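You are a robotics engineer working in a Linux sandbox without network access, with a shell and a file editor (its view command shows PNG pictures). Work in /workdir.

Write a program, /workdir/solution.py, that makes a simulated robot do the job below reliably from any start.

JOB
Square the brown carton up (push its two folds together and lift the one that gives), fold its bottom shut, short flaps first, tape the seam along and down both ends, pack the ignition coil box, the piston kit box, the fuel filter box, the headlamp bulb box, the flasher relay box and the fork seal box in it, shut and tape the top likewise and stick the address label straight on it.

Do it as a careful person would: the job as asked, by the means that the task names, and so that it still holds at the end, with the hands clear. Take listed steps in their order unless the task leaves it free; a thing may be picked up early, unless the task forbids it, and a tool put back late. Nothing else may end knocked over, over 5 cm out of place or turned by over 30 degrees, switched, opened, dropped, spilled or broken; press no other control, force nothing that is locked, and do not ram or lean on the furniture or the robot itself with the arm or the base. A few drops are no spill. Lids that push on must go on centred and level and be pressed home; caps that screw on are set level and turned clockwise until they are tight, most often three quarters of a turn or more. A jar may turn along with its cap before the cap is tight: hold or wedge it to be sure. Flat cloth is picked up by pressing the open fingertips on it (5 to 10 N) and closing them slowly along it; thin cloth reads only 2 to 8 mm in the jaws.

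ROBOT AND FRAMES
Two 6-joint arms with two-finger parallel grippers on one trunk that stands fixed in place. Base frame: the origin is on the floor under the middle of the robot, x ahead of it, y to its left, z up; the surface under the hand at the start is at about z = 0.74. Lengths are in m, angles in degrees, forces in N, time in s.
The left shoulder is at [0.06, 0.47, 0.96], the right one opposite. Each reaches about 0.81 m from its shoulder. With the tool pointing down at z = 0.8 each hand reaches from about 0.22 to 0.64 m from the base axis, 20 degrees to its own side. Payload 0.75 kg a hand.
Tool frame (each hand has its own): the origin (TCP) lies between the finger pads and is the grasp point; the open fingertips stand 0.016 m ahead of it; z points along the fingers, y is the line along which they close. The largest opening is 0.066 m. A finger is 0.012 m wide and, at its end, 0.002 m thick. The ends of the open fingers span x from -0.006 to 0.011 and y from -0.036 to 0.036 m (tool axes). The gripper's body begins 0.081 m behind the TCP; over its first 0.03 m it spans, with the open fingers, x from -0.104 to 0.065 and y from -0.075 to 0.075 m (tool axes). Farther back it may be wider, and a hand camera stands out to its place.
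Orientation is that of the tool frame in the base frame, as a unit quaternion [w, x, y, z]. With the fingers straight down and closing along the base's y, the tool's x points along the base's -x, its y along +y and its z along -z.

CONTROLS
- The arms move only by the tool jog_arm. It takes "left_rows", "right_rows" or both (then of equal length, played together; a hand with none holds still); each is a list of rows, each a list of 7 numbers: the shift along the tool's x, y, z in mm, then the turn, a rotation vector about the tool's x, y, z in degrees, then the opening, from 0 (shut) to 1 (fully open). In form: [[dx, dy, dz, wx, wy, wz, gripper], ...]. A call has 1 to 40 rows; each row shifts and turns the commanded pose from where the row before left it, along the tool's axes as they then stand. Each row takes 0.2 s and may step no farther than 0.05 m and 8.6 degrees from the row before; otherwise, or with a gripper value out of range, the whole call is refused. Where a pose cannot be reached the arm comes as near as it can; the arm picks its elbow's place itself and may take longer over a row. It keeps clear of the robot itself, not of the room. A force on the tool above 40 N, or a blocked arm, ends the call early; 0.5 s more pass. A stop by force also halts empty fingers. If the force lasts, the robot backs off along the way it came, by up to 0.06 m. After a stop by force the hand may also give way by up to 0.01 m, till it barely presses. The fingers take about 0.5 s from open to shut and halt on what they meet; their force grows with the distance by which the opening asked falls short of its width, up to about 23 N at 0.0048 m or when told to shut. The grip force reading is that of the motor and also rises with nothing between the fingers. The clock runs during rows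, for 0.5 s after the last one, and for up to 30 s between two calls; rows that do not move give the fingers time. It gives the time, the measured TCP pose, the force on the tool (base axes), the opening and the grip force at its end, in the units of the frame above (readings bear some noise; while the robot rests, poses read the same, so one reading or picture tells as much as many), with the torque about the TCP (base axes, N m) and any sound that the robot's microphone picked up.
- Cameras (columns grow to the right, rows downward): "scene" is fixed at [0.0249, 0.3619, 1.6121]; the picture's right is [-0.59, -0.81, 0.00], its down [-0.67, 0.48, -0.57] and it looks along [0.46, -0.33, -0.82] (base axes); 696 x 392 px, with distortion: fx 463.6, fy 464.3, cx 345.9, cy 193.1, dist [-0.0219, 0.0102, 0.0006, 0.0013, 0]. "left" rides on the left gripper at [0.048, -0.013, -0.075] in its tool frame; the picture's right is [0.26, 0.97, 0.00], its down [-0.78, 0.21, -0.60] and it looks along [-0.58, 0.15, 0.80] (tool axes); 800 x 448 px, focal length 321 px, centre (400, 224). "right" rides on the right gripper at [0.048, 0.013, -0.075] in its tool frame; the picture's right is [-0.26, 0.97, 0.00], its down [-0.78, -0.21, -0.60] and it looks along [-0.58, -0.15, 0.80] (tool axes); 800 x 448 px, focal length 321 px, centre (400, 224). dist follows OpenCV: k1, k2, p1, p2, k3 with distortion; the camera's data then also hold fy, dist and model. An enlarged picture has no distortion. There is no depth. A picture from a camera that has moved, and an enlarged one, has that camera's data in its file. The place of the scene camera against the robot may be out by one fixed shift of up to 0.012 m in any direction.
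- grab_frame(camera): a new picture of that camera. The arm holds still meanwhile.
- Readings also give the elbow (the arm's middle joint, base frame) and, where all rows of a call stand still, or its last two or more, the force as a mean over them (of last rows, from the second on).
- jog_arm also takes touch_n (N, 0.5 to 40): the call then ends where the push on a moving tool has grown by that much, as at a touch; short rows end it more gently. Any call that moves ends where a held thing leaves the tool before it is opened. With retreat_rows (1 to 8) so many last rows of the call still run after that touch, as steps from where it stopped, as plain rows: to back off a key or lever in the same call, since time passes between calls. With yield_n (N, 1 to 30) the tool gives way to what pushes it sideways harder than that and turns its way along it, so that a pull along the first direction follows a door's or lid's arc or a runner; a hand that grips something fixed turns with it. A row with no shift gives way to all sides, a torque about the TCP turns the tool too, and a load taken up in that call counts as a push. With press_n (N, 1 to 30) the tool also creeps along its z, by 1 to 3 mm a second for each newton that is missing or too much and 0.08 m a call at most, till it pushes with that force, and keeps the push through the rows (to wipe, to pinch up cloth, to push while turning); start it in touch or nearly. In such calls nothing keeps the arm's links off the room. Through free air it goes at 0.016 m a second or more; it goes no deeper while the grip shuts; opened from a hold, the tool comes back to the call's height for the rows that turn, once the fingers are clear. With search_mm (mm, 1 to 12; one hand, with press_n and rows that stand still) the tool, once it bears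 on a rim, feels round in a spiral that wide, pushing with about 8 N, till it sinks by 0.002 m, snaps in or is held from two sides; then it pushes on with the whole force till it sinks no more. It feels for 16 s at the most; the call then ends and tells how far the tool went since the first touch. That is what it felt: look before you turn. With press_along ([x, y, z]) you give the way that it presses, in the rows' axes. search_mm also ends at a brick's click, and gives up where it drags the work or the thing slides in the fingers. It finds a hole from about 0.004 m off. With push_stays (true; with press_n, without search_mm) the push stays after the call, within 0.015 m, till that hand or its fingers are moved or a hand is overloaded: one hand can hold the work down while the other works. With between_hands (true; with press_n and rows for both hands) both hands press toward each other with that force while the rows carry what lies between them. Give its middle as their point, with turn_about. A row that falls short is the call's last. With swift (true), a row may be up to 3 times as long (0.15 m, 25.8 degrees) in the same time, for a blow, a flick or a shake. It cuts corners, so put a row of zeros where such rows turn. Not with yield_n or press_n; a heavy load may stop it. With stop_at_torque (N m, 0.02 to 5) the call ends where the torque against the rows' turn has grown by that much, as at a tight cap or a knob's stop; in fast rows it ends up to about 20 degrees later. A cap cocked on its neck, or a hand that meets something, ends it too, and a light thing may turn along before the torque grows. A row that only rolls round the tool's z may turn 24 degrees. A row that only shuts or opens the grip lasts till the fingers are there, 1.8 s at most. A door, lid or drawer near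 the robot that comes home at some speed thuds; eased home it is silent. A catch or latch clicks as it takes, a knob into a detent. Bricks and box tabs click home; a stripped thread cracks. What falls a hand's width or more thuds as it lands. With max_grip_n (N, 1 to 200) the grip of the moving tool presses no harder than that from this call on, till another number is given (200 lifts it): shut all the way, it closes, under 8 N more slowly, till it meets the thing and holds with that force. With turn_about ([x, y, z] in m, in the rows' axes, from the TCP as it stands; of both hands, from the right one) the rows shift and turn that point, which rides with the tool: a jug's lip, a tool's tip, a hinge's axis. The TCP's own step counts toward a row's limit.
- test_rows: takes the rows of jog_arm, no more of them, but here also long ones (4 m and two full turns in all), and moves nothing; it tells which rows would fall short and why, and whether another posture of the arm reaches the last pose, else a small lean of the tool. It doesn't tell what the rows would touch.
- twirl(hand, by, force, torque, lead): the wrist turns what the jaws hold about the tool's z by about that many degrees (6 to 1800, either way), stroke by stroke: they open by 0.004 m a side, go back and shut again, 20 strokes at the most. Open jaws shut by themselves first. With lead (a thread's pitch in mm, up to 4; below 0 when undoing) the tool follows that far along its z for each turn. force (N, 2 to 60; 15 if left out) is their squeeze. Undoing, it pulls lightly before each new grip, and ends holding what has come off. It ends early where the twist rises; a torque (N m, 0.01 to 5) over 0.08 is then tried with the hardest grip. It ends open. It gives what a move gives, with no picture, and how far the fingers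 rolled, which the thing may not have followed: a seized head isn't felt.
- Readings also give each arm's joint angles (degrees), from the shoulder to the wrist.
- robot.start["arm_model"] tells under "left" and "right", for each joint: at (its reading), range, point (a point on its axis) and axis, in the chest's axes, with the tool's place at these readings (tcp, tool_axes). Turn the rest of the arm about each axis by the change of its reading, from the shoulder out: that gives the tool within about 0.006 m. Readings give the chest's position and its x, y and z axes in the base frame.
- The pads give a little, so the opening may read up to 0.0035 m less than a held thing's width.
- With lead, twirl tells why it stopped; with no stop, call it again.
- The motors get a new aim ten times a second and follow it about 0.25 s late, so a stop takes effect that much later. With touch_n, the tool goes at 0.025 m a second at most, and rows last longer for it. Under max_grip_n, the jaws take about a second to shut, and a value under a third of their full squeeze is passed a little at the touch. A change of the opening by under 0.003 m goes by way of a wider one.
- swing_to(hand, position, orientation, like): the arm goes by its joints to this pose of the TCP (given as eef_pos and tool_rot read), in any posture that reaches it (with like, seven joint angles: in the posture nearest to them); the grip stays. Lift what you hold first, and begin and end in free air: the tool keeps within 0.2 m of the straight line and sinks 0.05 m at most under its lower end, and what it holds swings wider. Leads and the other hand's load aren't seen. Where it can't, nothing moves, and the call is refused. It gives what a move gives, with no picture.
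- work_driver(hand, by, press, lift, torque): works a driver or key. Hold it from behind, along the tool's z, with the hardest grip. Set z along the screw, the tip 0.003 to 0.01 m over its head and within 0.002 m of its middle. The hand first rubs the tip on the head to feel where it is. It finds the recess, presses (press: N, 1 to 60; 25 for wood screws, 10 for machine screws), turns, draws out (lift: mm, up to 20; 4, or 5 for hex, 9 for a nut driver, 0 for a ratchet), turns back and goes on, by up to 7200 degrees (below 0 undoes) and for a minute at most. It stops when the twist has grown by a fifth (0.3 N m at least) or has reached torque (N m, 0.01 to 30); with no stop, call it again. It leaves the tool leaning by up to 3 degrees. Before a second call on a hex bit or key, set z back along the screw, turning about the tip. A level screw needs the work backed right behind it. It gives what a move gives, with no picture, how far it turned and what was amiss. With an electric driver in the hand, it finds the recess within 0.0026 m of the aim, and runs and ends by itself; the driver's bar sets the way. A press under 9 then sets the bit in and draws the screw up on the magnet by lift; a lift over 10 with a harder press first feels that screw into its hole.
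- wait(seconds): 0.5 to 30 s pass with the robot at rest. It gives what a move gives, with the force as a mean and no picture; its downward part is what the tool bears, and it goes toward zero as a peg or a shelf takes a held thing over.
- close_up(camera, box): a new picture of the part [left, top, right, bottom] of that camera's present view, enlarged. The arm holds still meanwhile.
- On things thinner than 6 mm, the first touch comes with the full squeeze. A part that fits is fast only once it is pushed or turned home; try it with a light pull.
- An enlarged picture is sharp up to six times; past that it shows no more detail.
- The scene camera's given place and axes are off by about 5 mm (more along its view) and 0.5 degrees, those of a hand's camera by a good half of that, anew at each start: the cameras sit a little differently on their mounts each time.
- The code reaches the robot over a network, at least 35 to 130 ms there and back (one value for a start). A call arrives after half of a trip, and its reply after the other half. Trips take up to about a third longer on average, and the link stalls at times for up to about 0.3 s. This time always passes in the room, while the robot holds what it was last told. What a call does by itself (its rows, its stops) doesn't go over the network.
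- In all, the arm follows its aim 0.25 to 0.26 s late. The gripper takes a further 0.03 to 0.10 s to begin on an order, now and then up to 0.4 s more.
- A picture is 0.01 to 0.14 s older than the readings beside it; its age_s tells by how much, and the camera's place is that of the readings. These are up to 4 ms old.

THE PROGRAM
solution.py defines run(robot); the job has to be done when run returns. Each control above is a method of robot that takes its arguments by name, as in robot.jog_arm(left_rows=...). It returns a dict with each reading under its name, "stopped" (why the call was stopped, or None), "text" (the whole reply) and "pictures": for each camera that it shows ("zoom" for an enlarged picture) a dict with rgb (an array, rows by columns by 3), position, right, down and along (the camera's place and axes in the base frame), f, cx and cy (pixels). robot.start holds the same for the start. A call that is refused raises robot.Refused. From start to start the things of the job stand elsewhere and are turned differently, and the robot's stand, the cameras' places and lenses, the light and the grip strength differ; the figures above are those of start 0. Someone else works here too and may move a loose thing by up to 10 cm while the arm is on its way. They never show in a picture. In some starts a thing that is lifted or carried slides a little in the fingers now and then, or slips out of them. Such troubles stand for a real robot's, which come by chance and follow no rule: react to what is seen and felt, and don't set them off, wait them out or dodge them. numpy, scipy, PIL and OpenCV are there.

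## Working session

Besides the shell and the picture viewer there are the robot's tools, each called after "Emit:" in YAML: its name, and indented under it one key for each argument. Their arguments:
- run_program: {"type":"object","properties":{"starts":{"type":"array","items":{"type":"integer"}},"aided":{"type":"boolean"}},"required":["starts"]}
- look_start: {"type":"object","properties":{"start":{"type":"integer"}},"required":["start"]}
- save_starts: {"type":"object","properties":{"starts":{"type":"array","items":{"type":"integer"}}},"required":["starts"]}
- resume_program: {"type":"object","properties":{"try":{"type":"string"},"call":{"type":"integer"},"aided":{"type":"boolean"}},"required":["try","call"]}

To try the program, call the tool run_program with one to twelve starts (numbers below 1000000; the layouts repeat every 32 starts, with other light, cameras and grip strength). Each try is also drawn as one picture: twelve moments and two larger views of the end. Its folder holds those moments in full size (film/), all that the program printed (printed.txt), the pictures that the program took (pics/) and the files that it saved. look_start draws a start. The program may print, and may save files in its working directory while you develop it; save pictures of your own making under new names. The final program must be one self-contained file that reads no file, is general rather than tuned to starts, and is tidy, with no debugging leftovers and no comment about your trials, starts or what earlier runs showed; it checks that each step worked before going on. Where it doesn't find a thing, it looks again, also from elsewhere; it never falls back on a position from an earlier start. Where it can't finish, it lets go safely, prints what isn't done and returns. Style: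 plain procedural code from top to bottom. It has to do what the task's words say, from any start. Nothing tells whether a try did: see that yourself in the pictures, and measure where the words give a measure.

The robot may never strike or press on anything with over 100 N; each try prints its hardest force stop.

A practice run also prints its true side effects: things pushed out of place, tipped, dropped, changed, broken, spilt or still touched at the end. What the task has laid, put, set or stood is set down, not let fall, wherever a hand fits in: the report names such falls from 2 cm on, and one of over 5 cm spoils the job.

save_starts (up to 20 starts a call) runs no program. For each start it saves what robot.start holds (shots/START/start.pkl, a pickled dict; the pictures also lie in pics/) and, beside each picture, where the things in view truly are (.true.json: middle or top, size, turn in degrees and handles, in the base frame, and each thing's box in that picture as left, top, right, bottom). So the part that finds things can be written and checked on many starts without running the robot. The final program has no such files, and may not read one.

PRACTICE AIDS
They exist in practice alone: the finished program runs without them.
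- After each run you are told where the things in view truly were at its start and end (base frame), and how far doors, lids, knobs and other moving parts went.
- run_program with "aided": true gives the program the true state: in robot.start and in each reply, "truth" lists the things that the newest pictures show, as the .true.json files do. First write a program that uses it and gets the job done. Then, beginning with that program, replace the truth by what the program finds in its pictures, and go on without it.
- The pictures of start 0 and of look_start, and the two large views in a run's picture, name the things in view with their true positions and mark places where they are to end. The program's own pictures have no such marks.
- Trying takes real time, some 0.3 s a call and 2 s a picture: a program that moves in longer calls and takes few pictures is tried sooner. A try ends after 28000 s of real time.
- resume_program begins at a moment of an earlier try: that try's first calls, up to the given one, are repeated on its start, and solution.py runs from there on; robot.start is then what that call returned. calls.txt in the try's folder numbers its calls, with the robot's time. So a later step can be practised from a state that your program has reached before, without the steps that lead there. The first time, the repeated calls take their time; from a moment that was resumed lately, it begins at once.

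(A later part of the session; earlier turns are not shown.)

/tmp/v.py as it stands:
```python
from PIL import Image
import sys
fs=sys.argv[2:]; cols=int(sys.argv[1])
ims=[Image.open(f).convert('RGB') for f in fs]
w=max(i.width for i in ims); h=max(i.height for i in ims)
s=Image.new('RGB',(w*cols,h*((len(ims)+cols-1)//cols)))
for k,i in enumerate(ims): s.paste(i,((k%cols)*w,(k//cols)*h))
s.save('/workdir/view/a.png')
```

```bash
cd /workdir; cat src/tape.py | grep -v '#dev$'; for s in 57 61 95; do echo == $s; tail -28 runs/098_start$s/calls.txt | tr '\n' ';'; ls runs/098_start$s/pics | grep png | sort -n | tail -10 | tr '\n' ' '; ls runs/098_start$s/film | tr '\n' ' '; done
```

```text
WALL_PRESS, TAPE_LEG = 5.7, 0.038
IN_JAWS, DROOP, SLANT = np.array([0.044, 0, 0.009]), 46, 45.5
TAPE = np.vstack([band(line, 0.048) for line in (ring([0.131, 0.025], 0.054), ring(ROLLER[:2], ROLLER_RADIUS), [(0.17, 0.025), ROLLER[:2]])])

def gun_in_jaws(slant, along, across, pry):
    """The roller's place and the gun's axes in the tool frame: the gun hangs slanted between the jaws, tipped sideways by pry."""
    forward = np.array([sind(slant), 0, cosd(slant)])
    level = np.column_stack([forward, -EY, np.cross(forward, -EY)])
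    G = level @ turned(EZ, pry)
    return level @ [along, 0, across] + G @ (ROLLER - EX * 0.033), G

def carry_gun(pry):
    roller, G = S['gun'] = gun_in_jaws(*S['hanging'], pry)
    S['pry'], S['contact']['right'], S['weight']['right'] = pry, roller, (4.5, roller + G @ [-0.11, 0.045, 0])
    S['load']['right'] = np.array([(*(roller + G @ [a, b, 0]), r) for a, b, r in
                                   ((0, 0.005, 0.03), (-0.105, 0.062, 0.06), (-0.05, 0.02, 0.03), (-0.24, 0.04, 0.02), (-0.28, 0.04, 0.02))])

def see_gun_in_jaws():
    """The left hand, which holds the flaps down, sees between its fingers how the gun hangs."""
    view, (p, R) = prepare(take_picture('left')), pose('right')

    def shape(x):
        roller, G = gun_in_jaws(*x, S['pry'])
        return ((TAPE - ROLLER) @ G.T + roller) @ R.T + p

    x, agrees = max((fit([view], 'tape', shape, S['hanging'] + [by, 0, 0], [1, 0.003, 0.003], np.array([12, 0.007, 0.004])) for by in (0, -9, 9)), key=lambda found: found[1])
    if agrees > 0.58:
        S['hanging'] = x
        carry_gun(S['pry'])

def about_the_nose(lying, droop, in_jaws, lift=0.0):
    """The right hand, pointing down, as it raises the handle of the gun whose nose stays on the table."""
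    foot, G = lying
    return foot + G @ ([-0.007, 0, GUN_MIDDLE] + NOSE + turned(EY, droop) @ (in_jaws - NOSE)) + EZ * lift, tool(-EZ, G[:, 0])

def take_gun():
    """Held lightly, the gun sags till its handle rests against the palm; then the jaws hold it fast."""
    for attempt in range(4):
        lying = see_gun()
        S.setdefault('gun home', (lying, S['where']['tape gun']))
        at = lambda droop, lift=0.0: about_the_nose(lying, droop, IN_JAWS, lift)
        swing(right=[(*at(0, 0.1), 1), at(0), at(DROOP, 0.06)])
        move(right=at(0, 0.05), speed=0.1)
        if not has_moved('tape gun', 'right', *lying, 0.003 * attempt) and move(right=(*at(0), 0.65), speed=0.025, touch_n=15):
            grip(right=0, rows=7, max_grip_n=9)
            if abs(S['reply']['right_grip_width'] - THINGS['tape gun'][2]) < 0.004:
                S['held']['right'], S['hanging'] = 'tape gun', np.array([SLANT, 0.0, 0.0])
                move(right=[at(droop) for droop in np.linspace(0, DROOP, 7)], speed=0.08)
                grip(right=0, rows=4, max_grip_n=200)
                move(right=at(DROOP, 0.06), speed=0.08)
                carry_gun(0)
                return
            grip(right=0.65, rows=4, max_grip_n=200)
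        move(right=at(0, 0.1), speed=0.1)
    raise Trouble('the tape gun cannot be picked up')

def put_gun_back():
    (roller, held), (lying, place) = gun_in_jaws(*S['hanging'], 0), S['gun home']
    slant = np.degrees(np.arctan2(held[2, 0], held[0, 0]))
    at = lambda droop, lift=0.0: about_the_nose(lying, droop, ROLLER - held.T @ roller, lift)
    swing(right=[at(slant, 0.06), at(0)], speed=0.7)
    move(right=at(slant, 0.004), speed=0.08)
    carry_nothing('right')
    move(right=[at(droop) for droop in np.linspace(slant, 8, 6)], speed=0.06)
    move(right=at(0, -0.004), speed=0.02, touch_n=6)
    grip(right=0.65, rows=4)
    move(right=at(0, 0.1), speed=0.1)
    S['where']['tape gun'] = place

def with_gun(work):
    for _ in range(3):
        try:
            if not S['held']['right']:
                take_gun()
            return work()
        except Slipped:
            S['where']['tape gun'] = np.append(pose('right')[0][:2], 0)
            come_away('right', 1.0)
            grip(right=1, max_grip_n=200)
    raise Trouble('the tape gun keeps slipping out of the fingers')

def gun_at(u, z, tilt, n=0.0):
    """The right hand's pose for this place of the roller; the gun banks toward the shoulder as far as the arm needs it."""
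    rim, U, N = carton_frame()
    f, w = -EZ * cosd(tilt) - U * sind(tilt), -U * cosd(tilt) + EZ * sind(tilt)
    for bank in range(30):
        R = turned(U, -bank) @ np.column_stack([f, w, np.cross(f, w)]) @ S['gun'][1].T
        goal = rim + U * u + N * n + EZ * (z + BOARD) - R @ S['gun'][0], R
        if ease('right', [goal]) > 0.018:
            break
    return goal

def roller_place():
    (rim, B), (p, R) = S['carton'], pose('right')
    return (p + R @ S['gun'][0] - rim - EZ * BOARD) @ B

def roll(*stages, along=0.0, down=0.0, speed=0.03):
    move(right=[gun_at(*stage) for stage in stages], speed=speed, push={'right': carton_frame()[1] * along - EZ * down})

def press_on_wall(u, z, tilt, n):
    """The gun tips between the jaws as the wall pushes back: it has tipped so far that the roller lies at u."""
    roll((u, z, tilt, n), along=-np.sign(u) * WALL_PRESS, speed=0.007)
    rate = pose('right')[1] @ S['gun'][1] @ [0.033, 0.2, 0] @ carton_frame()[1]
    carry_gun(np.clip(S['pry'] + np.degrees((u - roller_place()[0]) / rate), -11, 11))

def tape_far_end():
    end, r = HL + BOARD, ROLLER_RADIUS
    x = end + r
    for n in (0, 0, 0.01, -0.01):
        roll((-x - 0.018, 0.04, -10, 0.005), speed=0.06)
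        see_gun_in_jaws()
        roll((-x - 0.018, 0.01, -20, n), (-x - 0.016, -0.03, -25, n), speed=0.08)
        roll((-x - 0.006, -0.029, -25, n))
        heard('rip')
        press_on_wall(-x, -0.028, -25, n)
        roll((-x, -TAPE_LEG, -22, n), along=WALL_PRESS, speed=0.015)
        roll((-x, 0.0, -22, n), along=WALL_PRESS)
        roll((-x, 0.0, -22, n), speed=0.003)
        carry_gun(1)
        if heard('rip'):
            roll((-x - 0.005, r + 0.008, -18, n), (-end + 0.012, r + 0.008, 0, 0))
            return
    raise Trouble('the tape does not take on the end wall')

def tape_along(start, stop, tilts):
    r = ROLLER_RADIUS
    for attempt, n in enumerate((0, 0, 0.012, -0.012, 0.024, -0.024)):
        if attempt:
            back = max(start - 0.025, 0.008 - HL)
            roll((stop, r + 0.007, tilts[1]))
            if stop < 0:
                see_gun_in_jaws()
            roll((back, r + 0.007, tilts[0], n))
            roll((back, r, tilts[0], n), down=8, speed=0.006)
        heard('rip')
        roll((stop, r, tilts[1], n), along=1, down=7)
        if heard('rip'):
            return
    raise Trouble('the tape does not take on the seam')

def tape_seam():
    end, r = HL + BOARD, ROLLER_RADIUS
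    swing(right=[gun_at(-0.1, 0.04, 0), gun_at(-end - 0.035, -0.04, -25), gun_at(0, 0, 0), gun_at(end, 0, 55)], speed=0.7)
    tape_far_end()
    roll((-end + 0.012, r + 0.004, 0))
    roll((-end + 0.012, r, 0), down=7, speed=0.004)
    carry_gun(-1)
    tape_along(-end + 0.012, -0.055, (0, 0))
    tape_along(-0.055, -0.005, (0, 3))
    across, aside = holding(70, 50, 0.6, -0.02), holding(10, 32, 0, -0.05)
    move(left=[shifted(across, EZ * 0.02), shifted(aside, EZ * 0.02), shifted(aside, EZ * 0.004)], speed=0.1)
    move(left=aside, speed=0.04, push={'left': -EZ * 15})
    tape_along(-0.005, 0.05, (3, 12))
    tape_along(0.05, end - 0.009, (12, 25))
    tape_near_end()

def tape_near_end():
    end, r = HL + BOARD, ROLLER_RADIUS
    x = end + r
    roll((end - 0.009, r + 0.007, 25), speed=0.008)
    roll((x + 0.004, r + 0.005, 50), speed=0.06)
    for n in (0, 0.012, -0.012, 0.024, -0.024):
        roll((x + 0.005, -0.018, 58, n))
        heard('rip')
        press_on_wall(x, -0.02, 58, n)
        roll((x, -0.02, 53, n), along=-WALL_PRESS, speed=0.015)
        roll((x, -TAPE_LEG, 53, n), along=-WALL_PRESS)
        if heard('rip'):
            break
        roll((x + 0.01, -TAPE_LEG, 55, n), speed=0.008)
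    else:
        raise Trouble('the tape does not take on the end wall')
    for tilt in (46, 40, 34, 28):
        roll((x, -TAPE_LEG, tilt, n), along=-WALL_PRESS * 0.8)
        cut = heard('snap')
        if cut:
            break
    roll((x + 0.015, -TAPE_LEG, tilt, n))
    move(right=[gun_at(x + 0.02, -0.02, min(tilt, 35)), gun_at(x + 0.015, 0.04, 25, 0.05), gun_at(0.08, 0.05, 15, 0.13)], speed=0.08)
    if not (cut or heard('snap')):
        raise Trouble('the tape is not cut')

def tape_shut():
    with_gun(tape_seam)
    try:
        with_gun(put_gun_back)
    except Trouble as trouble:
        if S['held']['right']:
            raise
        print('The tape gun is not back in its place: %s.' % trouble)
    move(left=shifted(aimed('left'), EZ * 0.05), speed=0.1)
    if min(see_carton()[1::2]) < 80:
        raise Trouble('the tape does not hold the flaps shut')
== 57
573 1120.9 s wait;574 1121.0 s grab_frame;575 1123.2 s jog_arm;576 1124.2 s jog_arm;577 1125.8 s jog_arm;578 1127.2 s jog_arm;579 1129.2 s jog_arm;580 1129.9 s jog_arm;581 1131.4 s jog_arm;582 1132.2 s swing_to;583 1133.0 s swing_to;584 1134.8 s jog_arm;585 1135.6 s swing_to;586 1136.4 s swing_to;587 1144.7 s jog_arm;588 1146.0 s jog_arm;589 1149.8 s jog_arm;590 1152.1 s jog_arm;591 1152.9 s swing_to;592 1153.7 s swing_to;593 1155.3 s jog_arm;594 1156.8 s jog_arm;595 1158.0 s jog_arm;596 1160.0 s jog_arm;597 1168.4 s jog_arm;598 1169.8 s jog_arm;599 1171.8 s jog_arm;600 1174.8 s jog_arm;537_right.png 555_left.png 558_right.png 574_left.png 578_right.png 609_right.png 613_right.png 616_right.png 620_right.png 629_left.png 00_0s.png 01_41s.png 02_79s.png 03_121s.png 04_193s.png 05_273s.png 06_381s.png 07_536s.png 08_746s.png 09_878s.png 10_1030s.png 11_1175s.png == 61
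211 420.2 s jog_arm;212 422.9 s jog_arm;213 423.9 s jog_arm;214 425.5 s jog_arm;215 426.3 s jog_arm;216 427.4 s jog_arm;217 428.8 s jog_arm;218 429.6 s swing_to;219 430.4 s swing_to;220 432.1 s jog_arm;221 433.1 s jog_arm;222 434.5 s jog_arm;223 437.4 s jog_arm;224 438.4 s jog_arm;225 439.5 s jog_arm;226 440.5 s jog_arm;227 441.8 s jog_arm;228 442.6 s swing_to;229 443.4 s swing_to;230 445.3 s jog_arm;231 446.1 s swing_to;232 447.0 s swing_to;233 448.2 s jog_arm;234 449.6 s jog_arm;235 452.7 s jog_arm;236 454.1 s jog_arm;237 454.9 s jog_arm;238 460.9 s jog_arm;167_left.png 170_right.png 182_left.png 186_right.png 202_left.png 205_right.png 224_left.png 227_right.png 244_left.png 248_right.png 00_0s.png 01_26s.png 02_48s.png 03_71s.png 04_101s.png 05_130s.png 06_156s.png 07_215s.png 08_266s.png 09_332s.png 10_391s.png 11_461s.png == 95
287 527.9 s jog_arm;288 528.9 s jog_arm;289 530.5 s jog_arm;290 531.8 s jog_arm;291 533.8 s jog_arm;292 534.5 s jog_arm;293 539.3 s jog_arm;294 540.1 s jog_arm;295 541.7 s jog_arm;296 543.9 s jog_arm;297 546.7 s jog_arm;298 550.1 s jog_arm;299 550.9 s jog_arm;300 554.4 s jog_arm;301 558.4 s jog_arm;302 560.1 s jog_arm;303 562.7 s jog_arm;304 565.3 s jog_arm;305 566.7 s jog_arm;306 568.4 s jog_arm;307 569.6 s jog_arm;308 571.2 s jog_arm;309 572.6 s jog_arm;310 573.8 s jog_arm;311 577.6 s jog_arm;312 578.8 s jog_arm;313 580.1 s jog_arm;314 586.7 s jog_arm;230_right.png 248_left.png 252_right.png 269_left.png 272_right.png 305_right.png 308_right.png 312_right.png 316_right.png 327_left.png 00_0s.png 01_34s.png 02_57s.png 03_84s.png 04_113s.png 05_150s.png 06_202s.png 07_256s.png 08_322s.png 09_397s.png 10_492s.png 11_587s.png 
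```

```bash
cd /workdir && cat src/shut.py | grep -v '#dev$'; sed -n "$(grep -n '^def open_carton' solution.py | cut -d: -f1),\$p" solution.py; sed -n "$(grep -n '^def play' solution.py | cut -d: -f1),+60p" solution.py
```

```text
def fold_short_flap(hand):
    """One hand folds the flap on its end well past level; the other holds the other end and twists the carton square for it."""
    rim, U, N = carton_frame()
    lever, other, s = 0.045, HANDS[hand == 'left'], 1 if hand == 'left' else -1

    def pad(angle, shift=0.0):
        lean = 20 - 7 * np.clip((angle - 30) / 60, 0, 1)
        R = turned(N, 12 * (s > 0)) @ tool(-EZ * cosd(lean) + N * s * sind(lean), -N * s)
        return tip(rim + U * (shift + s * (HL - 0.0015 - lever * sind(angle) + 0.0055 * cosd(angle))) + N * s * 0.02
                   + EZ * (lever * cosd(angle) + BOARD * sind(angle) - 0.003), R)

    if hand == 'left':
        wall = turned(EZ, -S['shear']) @ N
        clamp = rim - U * (HL + BOARD / 2) + wall * 0.028 + EZ * 0.006
        away, around, holding = (clamp + EZ * 0.095, tool(-EZ, wall), 0.7), (clamp, tool(-EZ, wall), 0.7), (clamp, tool(-EZ, wall), 0)
    else:
        away, around, holding = brace(other, 0.025, -0.011), brace(other, 0.002), brace(other)
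    swing(**{other: [away, holding]})
    swing(**{hand: [pad(-20, s * 0.018), pad(125)]})
    move(**{hand: pad(-20), other: around}, speed=0.08)
    move(**{other: [holding] * 4})
    shift = 0.0
    for angle in (0, 25, 50, 75, 100, 125):
        force = (0.15 + 0.0006 * angle) / lever * (0.6 if angle < 10 else 1)
        push = {hand: -(U * s * cosd(angle) + EZ * sind(angle)) * force, other: U * s * max(0, cosd(angle)) * force * 0.8}
        if angle == 25 and s > 0:
            holding = clamp, turned(EZ, min(S['shear'] + 1.5, 7)) @ tool(-EZ, N), 0
            move(left=[pad(2, shift)] * 4, right=holding, speed=0.03, push=push)
        move(**{hand: [pad(angle - 12, shift), pad(angle, shift)], other: holding}, speed=0.05, push=push)
        shift = (pose(other)[0] - aimed(other)[0]) @ U
        jammed = s > 0 and shift < -0.018
        if jammed:
            back = [pad(-20), pad(-20, 0.018)]
            break
    else:
        take_reply(S['robot'].wait(seconds=3))
        back = [pad(100, shift), shifted(pad(65, shift), EZ * 0.005), shifted(pad(30, shift + s * 0.02), EZ * 0.01)]
    move(**{hand: back, other: holding}, speed=0.1)
    move(**{other: [around] * 3 + [away]}, speed=0.1)
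    keep_clear_of_carton(near=70 * (not jammed), far=70 * (s < 0))

def fold_short_flaps():
    for hand, flap in zip(HANDS, (0, 2)):
        for _ in range(4):
            fold_short_flap(hand)
            if see_carton()[flap] > 45:
                break
        else:
            raise Trouble('a short flap does not stay folded')

def on_long_flap(hand, angle, over, pitch, lift=0.0, shift=0.0):
    rim, U, N = carton_frame()
    inward, along, skew = (N, 0.05, 20) if hand == 'left' else (-N, -0.035, -22)
    R = tool((inward * cosd(skew) - U * sind(skew)) * cosd(pitch) - EZ * sind(pitch), -EZ)
    p = rim + EZ * lift + U * along + inward * (shift - HW) + turned(np.cross(EZ, inward), angle) @ (EZ * (FLAP + min(over, 0)) - inward * BOARD)
    return p - R @ [0.0085 + 0.194 * max(over, 0), 0, 0.016 - max(over, 0)], R, 0

def holding(skew, pitch, opening, across):
    rim, U, N = carton_frame()
    R = tool((N * cosd(skew) - U * sind(skew)) * cosd(pitch) - EZ * sind(pitch), -EZ)
    return rim + EZ * BOARD + U * 0.062 + N * across - R @ [0.0085, opening * MAX_OPENING / 2, 0.016], R, opening

def press_long_flap(hand, steps):
    inward = carton_frame()[2] * (1 if hand == 'left' else -1)
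    for angle, over, pitch, force in steps:
        move(**{hand: on_long_flap(hand, angle, over, pitch)}, speed=0.06, push={hand: -EZ * force + inward * 2 * (angle < 70)})

def fold_long_flaps():
    """The right hand holds the short flaps down till the left long flap lies on them; in the end the left hand holds both long ones."""
    rim, U, N = carton_frame()
    flap = on_long_flap
    wedge = tip(rim + N * 0.028, tool(-N * cosd(72) - EZ * sind(72), -EZ), 1)
    across = holding(70, 50, 0.6, -0.02)
    by_the_edge = [(angle, 0.018, pitch, force) for angle, pitch, force in ((0, 0, 7), (15, 0, 11), (30, 0, 12), (45, 3, 10), (62, 14, 8))]
    swing(right=shifted(wedge, EZ * 0.05), left=[flap('left', 0, 0.03, 0, 0.02), flap('left', 90, -0.012, 30), across])
    move(right=shifted(wedge, EZ * 0.03), left=flap('left', 0, 0.02, 0, 0.002), speed=0.1)
    move(right=shifted(wedge, -EZ * 0.008), speed=0.04, push={'right': -EZ * 6})
    press_long_flap('left', by_the_edge)
    move(left=[flap('left', 45, 0.018, 3, 0.002), flap('left', 25, 0.018, 0, 0.012), flap('left', 10, 0.0, 20, 0.012, -0.012), flap('left', 15, -0.017, 35)], speed=0.1)
    press_long_flap('left', [(angle, -0.017, 35, force) for angle, force in ((35, 3), (55, 5), (75, 7), (90, 13))])
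    grip(right=0.4)
    move(right=shifted(wedge[:2], EZ * 0.06 + N * 0.01 - U * 0.01), speed=0.1)
    keep_clear_of_carton(90, 0, 90, 90)
    swing(right=[flap('right', 0, 0.03, 0, 0.02), flap('right', 84, 0.018, 35)])
    move(right=flap('right', 0, 0.02, 0, 0.002), speed=0.06)
    press_long_flap('right', by_the_edge + [(74, 0.018, 26, 9), (84, 0.018, 36, 14)])
    move(left=[flap('left', 90, -0.017, 35, 0.02), shifted(across, EZ * 0.02), shifted(across, EZ * 0.006)], speed=0.1)
    move(left=across, speed=0.04, push={'left': -EZ * 20})
    move(right=[shifted(flap('right', 84, 0.018, 36), EZ * 0.02), flap('right', 90, -0.02, 36, 0.08)], speed=0.1)
    keep_clear_of_carton(90, 90, 90, 90)

def fold_shut():
    fold_short_flaps()
    for _ in range(2):
        fold_long_flaps()
        if min(see_carton(('right', 'right'))[1::2]) > 75:
            return
        move(left=shifted(aimed('left'), EZ * 0.03), speed=0.05)
        keep_clear_of_carton(70, 25, 70, 25)
        come_away('left', carton_frame()[0][2] + 0.12)
        see_carton()
    raise Trouble('the long flaps do not go down')
def open_carton():
    if tray_edge() < 0.135:
        push_tray(S['tray home'] + min(0.15 - tray_edge(), 0.04))
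    lying = square_up()
    for _ in range(3):
        try:
            stand_up(*lying)
            return see_carton()
        except Trouble:
            come_away('right', 1.0)
            lying = see_tube(*lying[:2])
    raise Trouble('the carton does not stand up')


def shut_top():
    slide_carton(TAPING_PLACE)
    fold_shut()


def put_tray_back():
    """The tray may have been pushed aside to make room for the carton."""
    park('right')
    y = see_tray()[0][1]
    if 0.025 < y - S['tray home'] < 0.075 and not push_tray(max(S['tray home'] + 0.005, y - 0.04)):
        raise Trouble('the tray does not slide back')


def let_go(hand):
    """Sets down what the hand holds, and takes it out of the way."""
    if S['held'][hand] == 'tape gun':
        put_gun_back()
    elif S['held'][hand]:
        swing(left=S['way back'], speed=0.7)
        move(left=S['way back'], speed=0.025, touch_n=15)
        carry_nothing(hand)
        grip(left=1)
    come_away(hand, 1.0)
    park(hand)


def run(robot):
    begin(robot)
    steps = [('find the things', look_round), ('square the carton up', open_carton), ('fold its bottom shut', fold_shut),
             ('tape its bottom', tape_shut),
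             ('turn it over', turn_over), *[('pack the ' + name, pack, name) for name in BOXES],
             ('shut its top', shut_top), ('tape its top', tape_shut), ('stick the label on straight', stick_label),
             ('see that the tray is in its place', put_tray_back)]
    while steps:
        try:
            steps[0][1](*steps[0][2:])
        except (Trouble, robot.Refused) as trouble:
            print('Stopped: %s.' % trouble)
            break
        steps.pop(0)
    for hand in HANDS[::-1]:
        try:
            let_go(hand)
        except (Trouble, robot.Refused) as trouble:
            print('The %s hand is not clear: %s.' % (hand, trouble))
    print('Not done: %s.' % ', '.join(step[0] for step in steps) if steps else 'The carton is packed, taped and labelled.')
def play(paths, grips=None, push=None, again=True, **options):
    """Follows joint paths, ending with the push; False if a touch ended it. After any other stop it goes on once, more slowly."""
    commands, rows, step_of_row = {}, {h: [] for h in paths}, []
    grips = grips or {h: [S['grip'][h]] * len(path) for h, path in paths.items()}
    for h, path in paths.items():
        commands[h] = [S['cmd'][h]]
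        first, last = S['push'][h], (push or {}).get(h, np.zeros(3))
        for k, q in enumerate(path):
            friction = sag_and_friction(h, q)[1]
            S['push'][h] = first + (last - first) * min(1, (k + 1) / min(len(path), 6))
            S['lag'][h] = np.clip(S['lag'][h] + (q - S['aim'][h]) * 3, -friction, friction)
            S['aim'][h] = q
            commands[h].append(command(h))
        S['cmd'][h] = commands[h][-1]
    for k in range(len(next(iter(paths.values())))):
        steps = [(fk(h, c[k]), fk(h, c[k + 1])) for h, c in commands.items()]
        parts = 1 + int(max(max(np.linalg.norm(b[0] - a[0]) / 0.048, np.degrees(np.linalg.norm(logrot(a[1].T @ b[1]))) / 8.4)
                            for a, b in steps))
        step_of_row += [k] * parts
        for h in paths:
            S['grip'][h] = grips[h][k]
            rows[h] += rows_between(h, commands[h][k], commands[h][k + 1], parts)
    row = send(rows, **options)
    for h, name in S['held'].items():
        if name and S['reply'][h + '_grip_width'] < S['size'][name][2] - 0.008:
            raise Slipped('the %s has slipped out of the fingers' % name)
    if row is None or 'as was asked' in S['stop']:
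        return row is None
    if 'left the' in S['stop']:
        raise Slipped('a thing has slipped out of the fingers')
    if not again:
        if 'out of reach' in S['stop'] and all(np.abs(S['q'][h] - path[-1]).max() < 0.1 for h, path in paths.items()):
            return True
        raise Trouble(S['stop'])
    k = step_of_row[min(row, len(step_of_row) - 1)]
    lead_in = {h: list(np.linspace(S['aim'][h], path[k], 6)[1:]) for h, path in paths.items()}
    rest = {h: lead_in[h] + [q for a, b in zip(path[k:], path[k + 1:]) for q in ((a + b) / 2, b)] for h, path in paths.items()}
    return play(rest, {h: [g[k]] * 5 + list(np.repeat(g[k + 1:], 2)) for h, g in grips.items()}, push, again=False, **options)


def ease(hand, goals):
    """How well the arm reaches all the goals: in metres short of its full stretch."""
    return FULL_REACH - max(np.linalg.norm(goal[0] - goal[1][:, 2] * WRIST_TO_TCP - SHOULDER[hand]) for goal in goals)


def within_reach(hand, goal):
    """The goal, leant toward the shoulder about the hand's point of contact as far as the arm needs it."""
    pivot = goal[0] + goal[1] @ S['contact'][hand]
    for lean in range(15):
        turn = turned(unit(np.cross(SHOULDER[hand] - pivot, goal[1][:, 2])), lean)
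        leant = (pivot + turn @ (goal[0] - pivot), turn @ goal[1], *goal[2:])
        if ease(hand, [leant]) > 0.011:
            break
    return leant


def waypoints_of(left, right):
    return {h: [within_reach(h, goal) for goal in (g if isinstance(g, list) else [g])] for h, g in zip(HANDS, (left, right))
            if g is not None}
```

View /workdir/runs/098_start61/film.png

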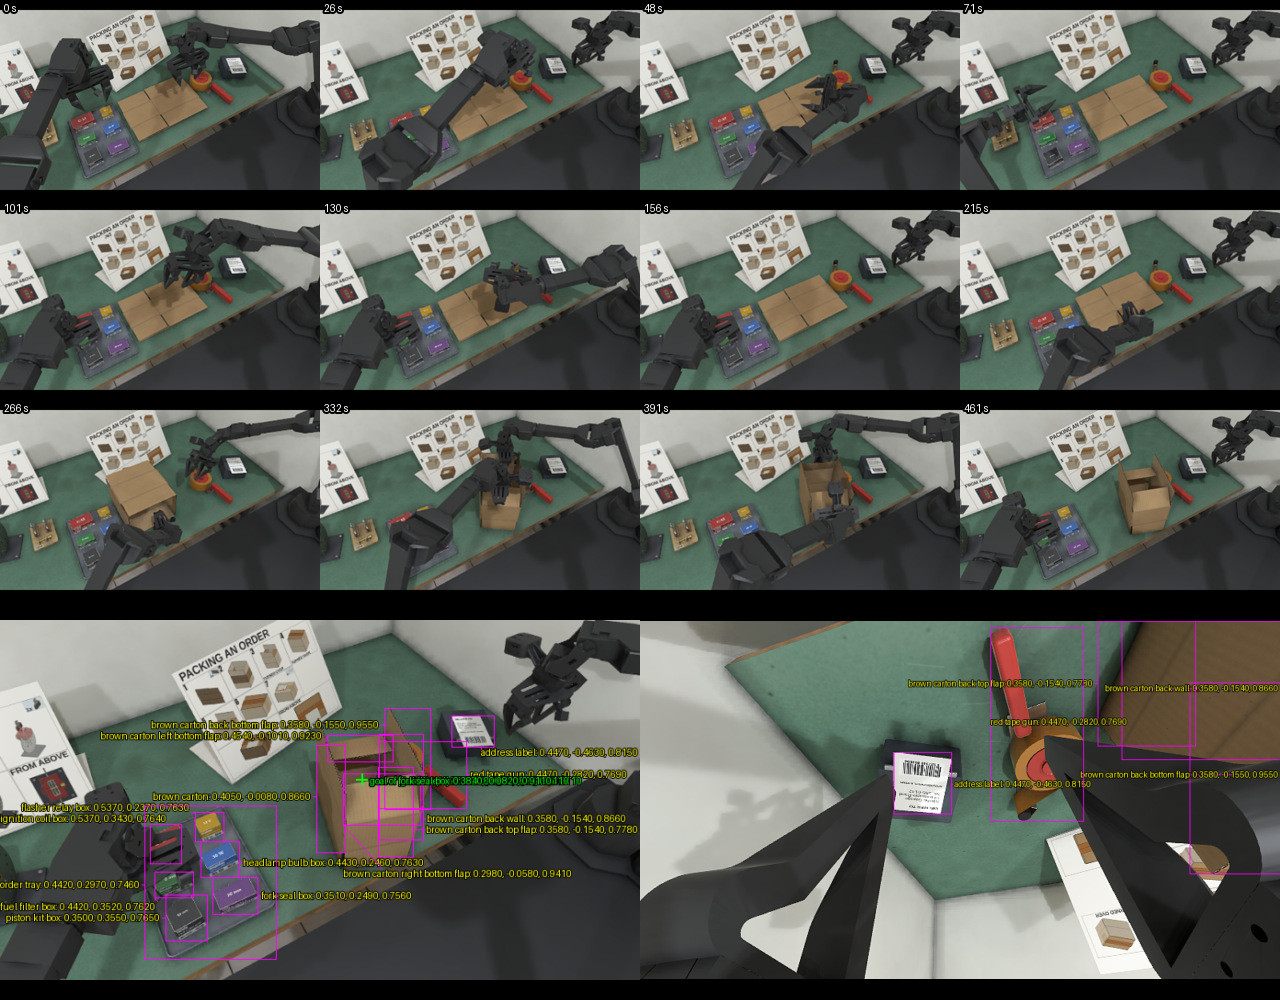

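```bash
cd /workdir && python3 /tmp/v.py 3 runs/098_start61/pics/{202_left,224_left,244_left}.png runs/098_start57/pics/{620_right,629_left}.png runs/098_start57/film/11_1175s.png runs/098_start95/pics/327_left.png runs/098_start95/film/11_587s.png runs/098_start95/pics/316_right.png; for f in swing send joint_path slide_carton brace come_away see_carton stand_up resync; do sed -n "/^def $f(/,/^\$/p" solution.py | head -60; done; sed -n '165,238p' runs/098_start61/calls.txt | tr '\n' ';'; sed -n '545,600p' runs/098_start57/calls.txt | tr '\n' ';'
```

```text
def swing(left=None, right=None, speed=1.0, spare=10, flip=False):
    """Takes a hand round all obstacles to its first waypoint, in a posture that has some degrees to spare for the others."""
    for hand, waypoints in waypoints_of(left, right).items():
        start = S['aim'][hand] + S['offset'][hand]
        options = [q for q in postures(hand, waypoints[0]) if margin(q) > -0.5]
        if not options:
            raise Trouble('the %s hand cannot reach %s' % (hand, np.round(waypoints[0][0], 3)))
        end = max(options, key=lambda q: min(room(hand, q, waypoints), spare) * 5 - np.degrees(np.abs(q - start).max()) * 0.1
                  + 30 * (flip and q[4] < 0))
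        opening = waypoints[0][2] if len(waypoints[0]) > 2 else S['grip'][hand]
        S['grip'][hand] = min(S['grip'][hand], opening)
        path = [q - S['offset'][hand] for q in joint_steps(route(hand, start, end), 0.09 * speed)]
        if not play({hand: path}, {hand: [S['grip'][hand]] * (len(path) - 1) + [opening]}):
            return False
    return True

def send(rows, **options):
    """Plays the rows; gives None, or the number of the row in which the robot stopped."""
    total = len(next(iter(rows.values())))
    size = int(np.ceil(total / np.ceil(total / 40)))
    for first in range(0, total, size):
        reply = take_reply(S['robot'].jog_arm(**{h + '_rows': r[first:first + size] for h, r in rows.items()}, **options))
        why = reply['stopped'] or ''.join(re.findall(r'.*out of reach.*', reply['text']))
        if why:
            S['stop'] = why
            for h in rows:
                aim_here(h)
            for h in HANDS:
                resync(h)
            row = re.search(r'row (\d+)', why)
            return first + (int(row.group(1)) - 1 if row else 0)

def joint_path(hand, poses):
    q = S['aim'][hand] + S['offset'][hand]
    path = []
    for p, R in poses:
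        q = ik(hand, p, R, q)
        if margin(q) < -0.5:
            raise Trouble('the %s hand cannot reach %s' % (hand, np.round(p, 3)))
        path.append(q - S['offset'][hand])
    return path

def slide_carton(place):
    """Slides the standing carton till it is seen at the place."""
    for _ in range(4):
        see_carton()
        rim, B = S['carton']
        goal = (np.append(place[:2], rim[2]), turned(EZ, place[2]))
        if np.linalg.norm(rim - goal[0]) < 0.012 and np.linalg.norm(logrot(goal[1].T @ B)) < np.radians(4):
            return
        stages = [(between(shifted(S['carton'], -EZ * 0.033), shifted(goal, -EZ * 0.033), t), 180, -40) for t in (0, 0.5, 1)]
        carry_between_hands([(stages[:1], 0.02), (stages[1:], 0.05)], 9)
        S['carton'] = goal
        keep_clear_of_carton()
    raise Trouble('the carton does not slide to its place')

def brace(hand, out=0.0, z=-0.019, carton=None):
    """Open fingertips against an end wall: the left hand's on the near one, the right hand's on the far one."""
    rim, B = carton or S['carton']
    if hand == 'left':
        return tip(rim + B @ [HL + 0.007 + out, 0, z], B @ tool([-sind(38), 0, -cosd(38)], EX), 1)
    return tip(rim + B @ [-HL - 0.007 - out, 0, z], B @ turned(EX, -18) @ tool([sind(33), 0, -cosd(33)], -EX), 1)

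def come_away(hand, height):
    """The hand, empty, goes up to the height as straight as it can."""
    carry_nothing(hand)
    grip(**{hand: max(S['grip'][hand], 0.6)})
    p, R = aimed(hand)
    way = [(np.append(p[:2], z), R) for z in np.arange(p[2], height, 0.02)]
    within = list(itertools.takewhile(lambda goal: margin(ik(hand, *goal, S['aim'][hand] + S['offset'][hand])) > 0, way))
    if within:
        move(**{hand: within}, speed=0.1)

def see_carton(hands=HANDS):
    """Measures the standing carton anew, beginning with where it should be; gives its flaps' angles."""
    rim, B = S['carton']
    height = rim[2] - S['table']
    x = np.array([*rim[:2], np.degrees(logrot(B)[2]), S['shear'], *S['flaps']])
    for attempt in range(3):
        views = carton_views(rim - EZ * 0.03, hands, attempt)
        x, agrees = fit_carton(views, x, height)
        if agrees > 0.75:
            S['carton'], S['shear'] = (np.append(x[:2], rim[2]), turned(EZ, x[2])), x[3]
            keep_clear_of_carton(*S['flaps'])
            return x[4:]
    raise Trouble('the carton is not found')

def stand_up(middle, K, shear):
    """The right hand takes the upper bottom flap and stands the carton on its top flaps."""
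    corner = np.array([sind(shear), 0, cosd(shear)]) * (HW + BOARD / 2)
    centre = middle + EZ * BOARD / 2 + K @ corner
    hold = lambda centre, K, back=0.0, opening=0: (centre + K @ (corner - EY * (HH + FLAP - 0.022 + back)), K @ tool(EY, EX), opening)
    B = turned(EZ, TAPING_PLACE[2])
    end, upright = np.append(TAPING_PLACE[:2], S['table'] + HH + FLAP), B @ turned(EX, -90)
    carry = [hold(centre + EZ * 0.04, K), hold(np.array([0.45, -0.05, 0.91]), K @ turned(EX, -30)),
             hold(np.array([0.385, -0.07, 0.91]), turned(EZ, -29) @ K @ turned(EX, -76)), hold(end + EZ * 0.03, upright)]
    swing(right=[hold(centre + EZ * 0.035, K, 0.085, 1)] + carry)
    move(right=hold(centre, K, 0.05, 1))
    move(right=hold(centre, K, 0, 0.8), speed=0.08)
    grip(right=0, rows=4)
    S['solids'] = []
    move(right=carry, speed=0.12)
    move(right=hold(end - EZ * 0.002, upright), speed=0.04)
    grip(right=0.5)
    move(right=hold(end, upright, 0.07, 0.5), speed=0.1)
    S['carton'], S['shear'] = (end + EZ * HH, B), shear
    keep_clear_of_carton()

def resync(hand):
    """Makes the robot's commanded pose a known one."""
    q = command(hand)
    p, R = fk(hand, q)
    angles = np.insert(np.degrees(q * JOINT_SIGN[hand]) + [0, 0, 90, 0, 0, 0], 2, 0.0)
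    try:
        take_reply(S['robot'].swing_to(hand=hand, position=p.tolist(), orientation=Rot.from_matrix(R).as_quat()[[3, 0, 1, 2]].tolist(),
                                       like=angles.tolist()))
    except S['robot'].Refused:
        q = S['q'][hand].copy()
    S['cmd'][hand] = q

165 337.4 s jog_arm;166 339.9 s jog_arm;167 341.0 s wait;168 341.1 s grab_frame;169 344.0 s jog_arm;170 345.1 s wait;171 345.2 s grab_frame;172 347.8 s jog_arm;173 350.0 s jog_arm;174 351.8 s jog_arm;175 353.4 s jog_arm;176 354.4 s jog_arm;177 356.5 s jog_arm;178 357.5 s jog_arm;179 358.5 s jog_arm;180 359.9 s jog_arm;181 361.3 s jog_arm;182 362.5 s jog_arm;183 366.1 s wait;184 367.9 s jog_arm;185 370.8 s jog_arm;186 373.1 s jog_arm;187 374.2 s wait;188 374.3 s grab_frame;189 377.1 s jog_arm;190 378.2 s wait;191 378.4 s grab_frame;192 384.5 s jog_arm;193 386.7 s jog_arm;194 387.7 s jog_arm;195 389.2 s jog_arm;196 390.2 s jog_arm;197 391.4 s jog_arm;198 392.7 s jog_arm;199 394.0 s jog_arm;200 395.2 s jog_arm;201 396.4 s jog_arm;202 400.1 s wait;203 401.9 s jog_arm;204 403.7 s jog_arm;205 407.5 s jog_arm;206 408.6 s wait;207 408.7 s grab_frame;208 411.7 s jog_arm;209 412.8 s wait;210 412.9 s grab_frame;211 420.2 s jog_arm;212 422.9 s jog_arm;213 423.9 s jog_arm;214 425.5 s jog_arm;215 426.3 s jog_arm;216 427.4 s jog_arm;217 428.8 s jog_arm;218 429.6 s swing_to;219 430.4 s swing_to;220 432.1 s jog_arm;221 433.1 s jog_arm;222 434.5 s jog_arm;223 437.4 s jog_arm;224 438.4 s jog_arm;225 439.5 s jog_arm;226 440.5 s jog_arm;227 441.8 s jog_arm;228 442.6 s swing_to;229 443.4 s swing_to;230 445.3 s jog_arm;231 446.1 s swing_to;232 447.0 s swing_to;233 448.2 s jog_arm;234 449.6 s jog_arm;235 452.7 s jog_arm;236 454.1 s jog_arm;237 454.9 s jog_arm;238 460.9 s jog_arm;545 1064.9 s jog_arm;546 1065.9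 s jog_arm;547 1067.3 s jog_arm;548 1068.7 s jog_arm;549 1069.8 s jog_arm;550 1072.6 s jog_arm;551 1073.4 s jog_arm;552 1075.0 s jog_arm;553 1081.3 s jog_arm;554 1082.3 s wait;555 1082.4 s grab_frame;556 1084.4 s jog_arm;557 1085.5 s wait;558 1085.5 s grab_frame;559 1088.2 s jog_arm;560 1089.3 s wait;561 1089.4 s grab_frame;562 1095.3 s jog_arm;563 1096.5 s jog_arm;564 1097.6 s wait;565 1097.6 s grab_frame;566 1100.3 s jog_arm;567 1103.5 s jog_arm;568 1106.7 s jog_arm;569 1108.1 s jog_arm;570 1109.5 s jog_arm;571 1117.9 s jog_arm;572 1119.8 s jog_arm;573 1120.9 s wait;574 1121.0 s grab_frame;575 1123.2 s jog_arm;576 1124.2 s jog_arm;577 1125.8 s jog_arm;578 1127.2 s jog_arm;579 1129.2 s jog_arm;580 1129.9 s jog_arm;581 1131.4 s jog_arm;582 1132.2 s swing_to;583 1133.0 s swing_to;584 1134.8 s jog_arm;585 1135.6 s swing_to;586 1136.4 s swing_to;587 1144.7 s jog_arm;588 1146.0 s jog_arm;589 1149.8 s jog_arm;590 1152.1 s jog_arm;591 1152.9 s swing_to;592 1153.7 s swing_to;593 1155.3 s jog_arm;594 1156.8 s jog_arm;595 1158.0 s jog_arm;596 1160.0 s jog_arm;597 1168.4 s jog_arm;598 1169.8 s jog_arm;599 1171.8 s jog_arm;600 1174.8 s jog_arm;
```

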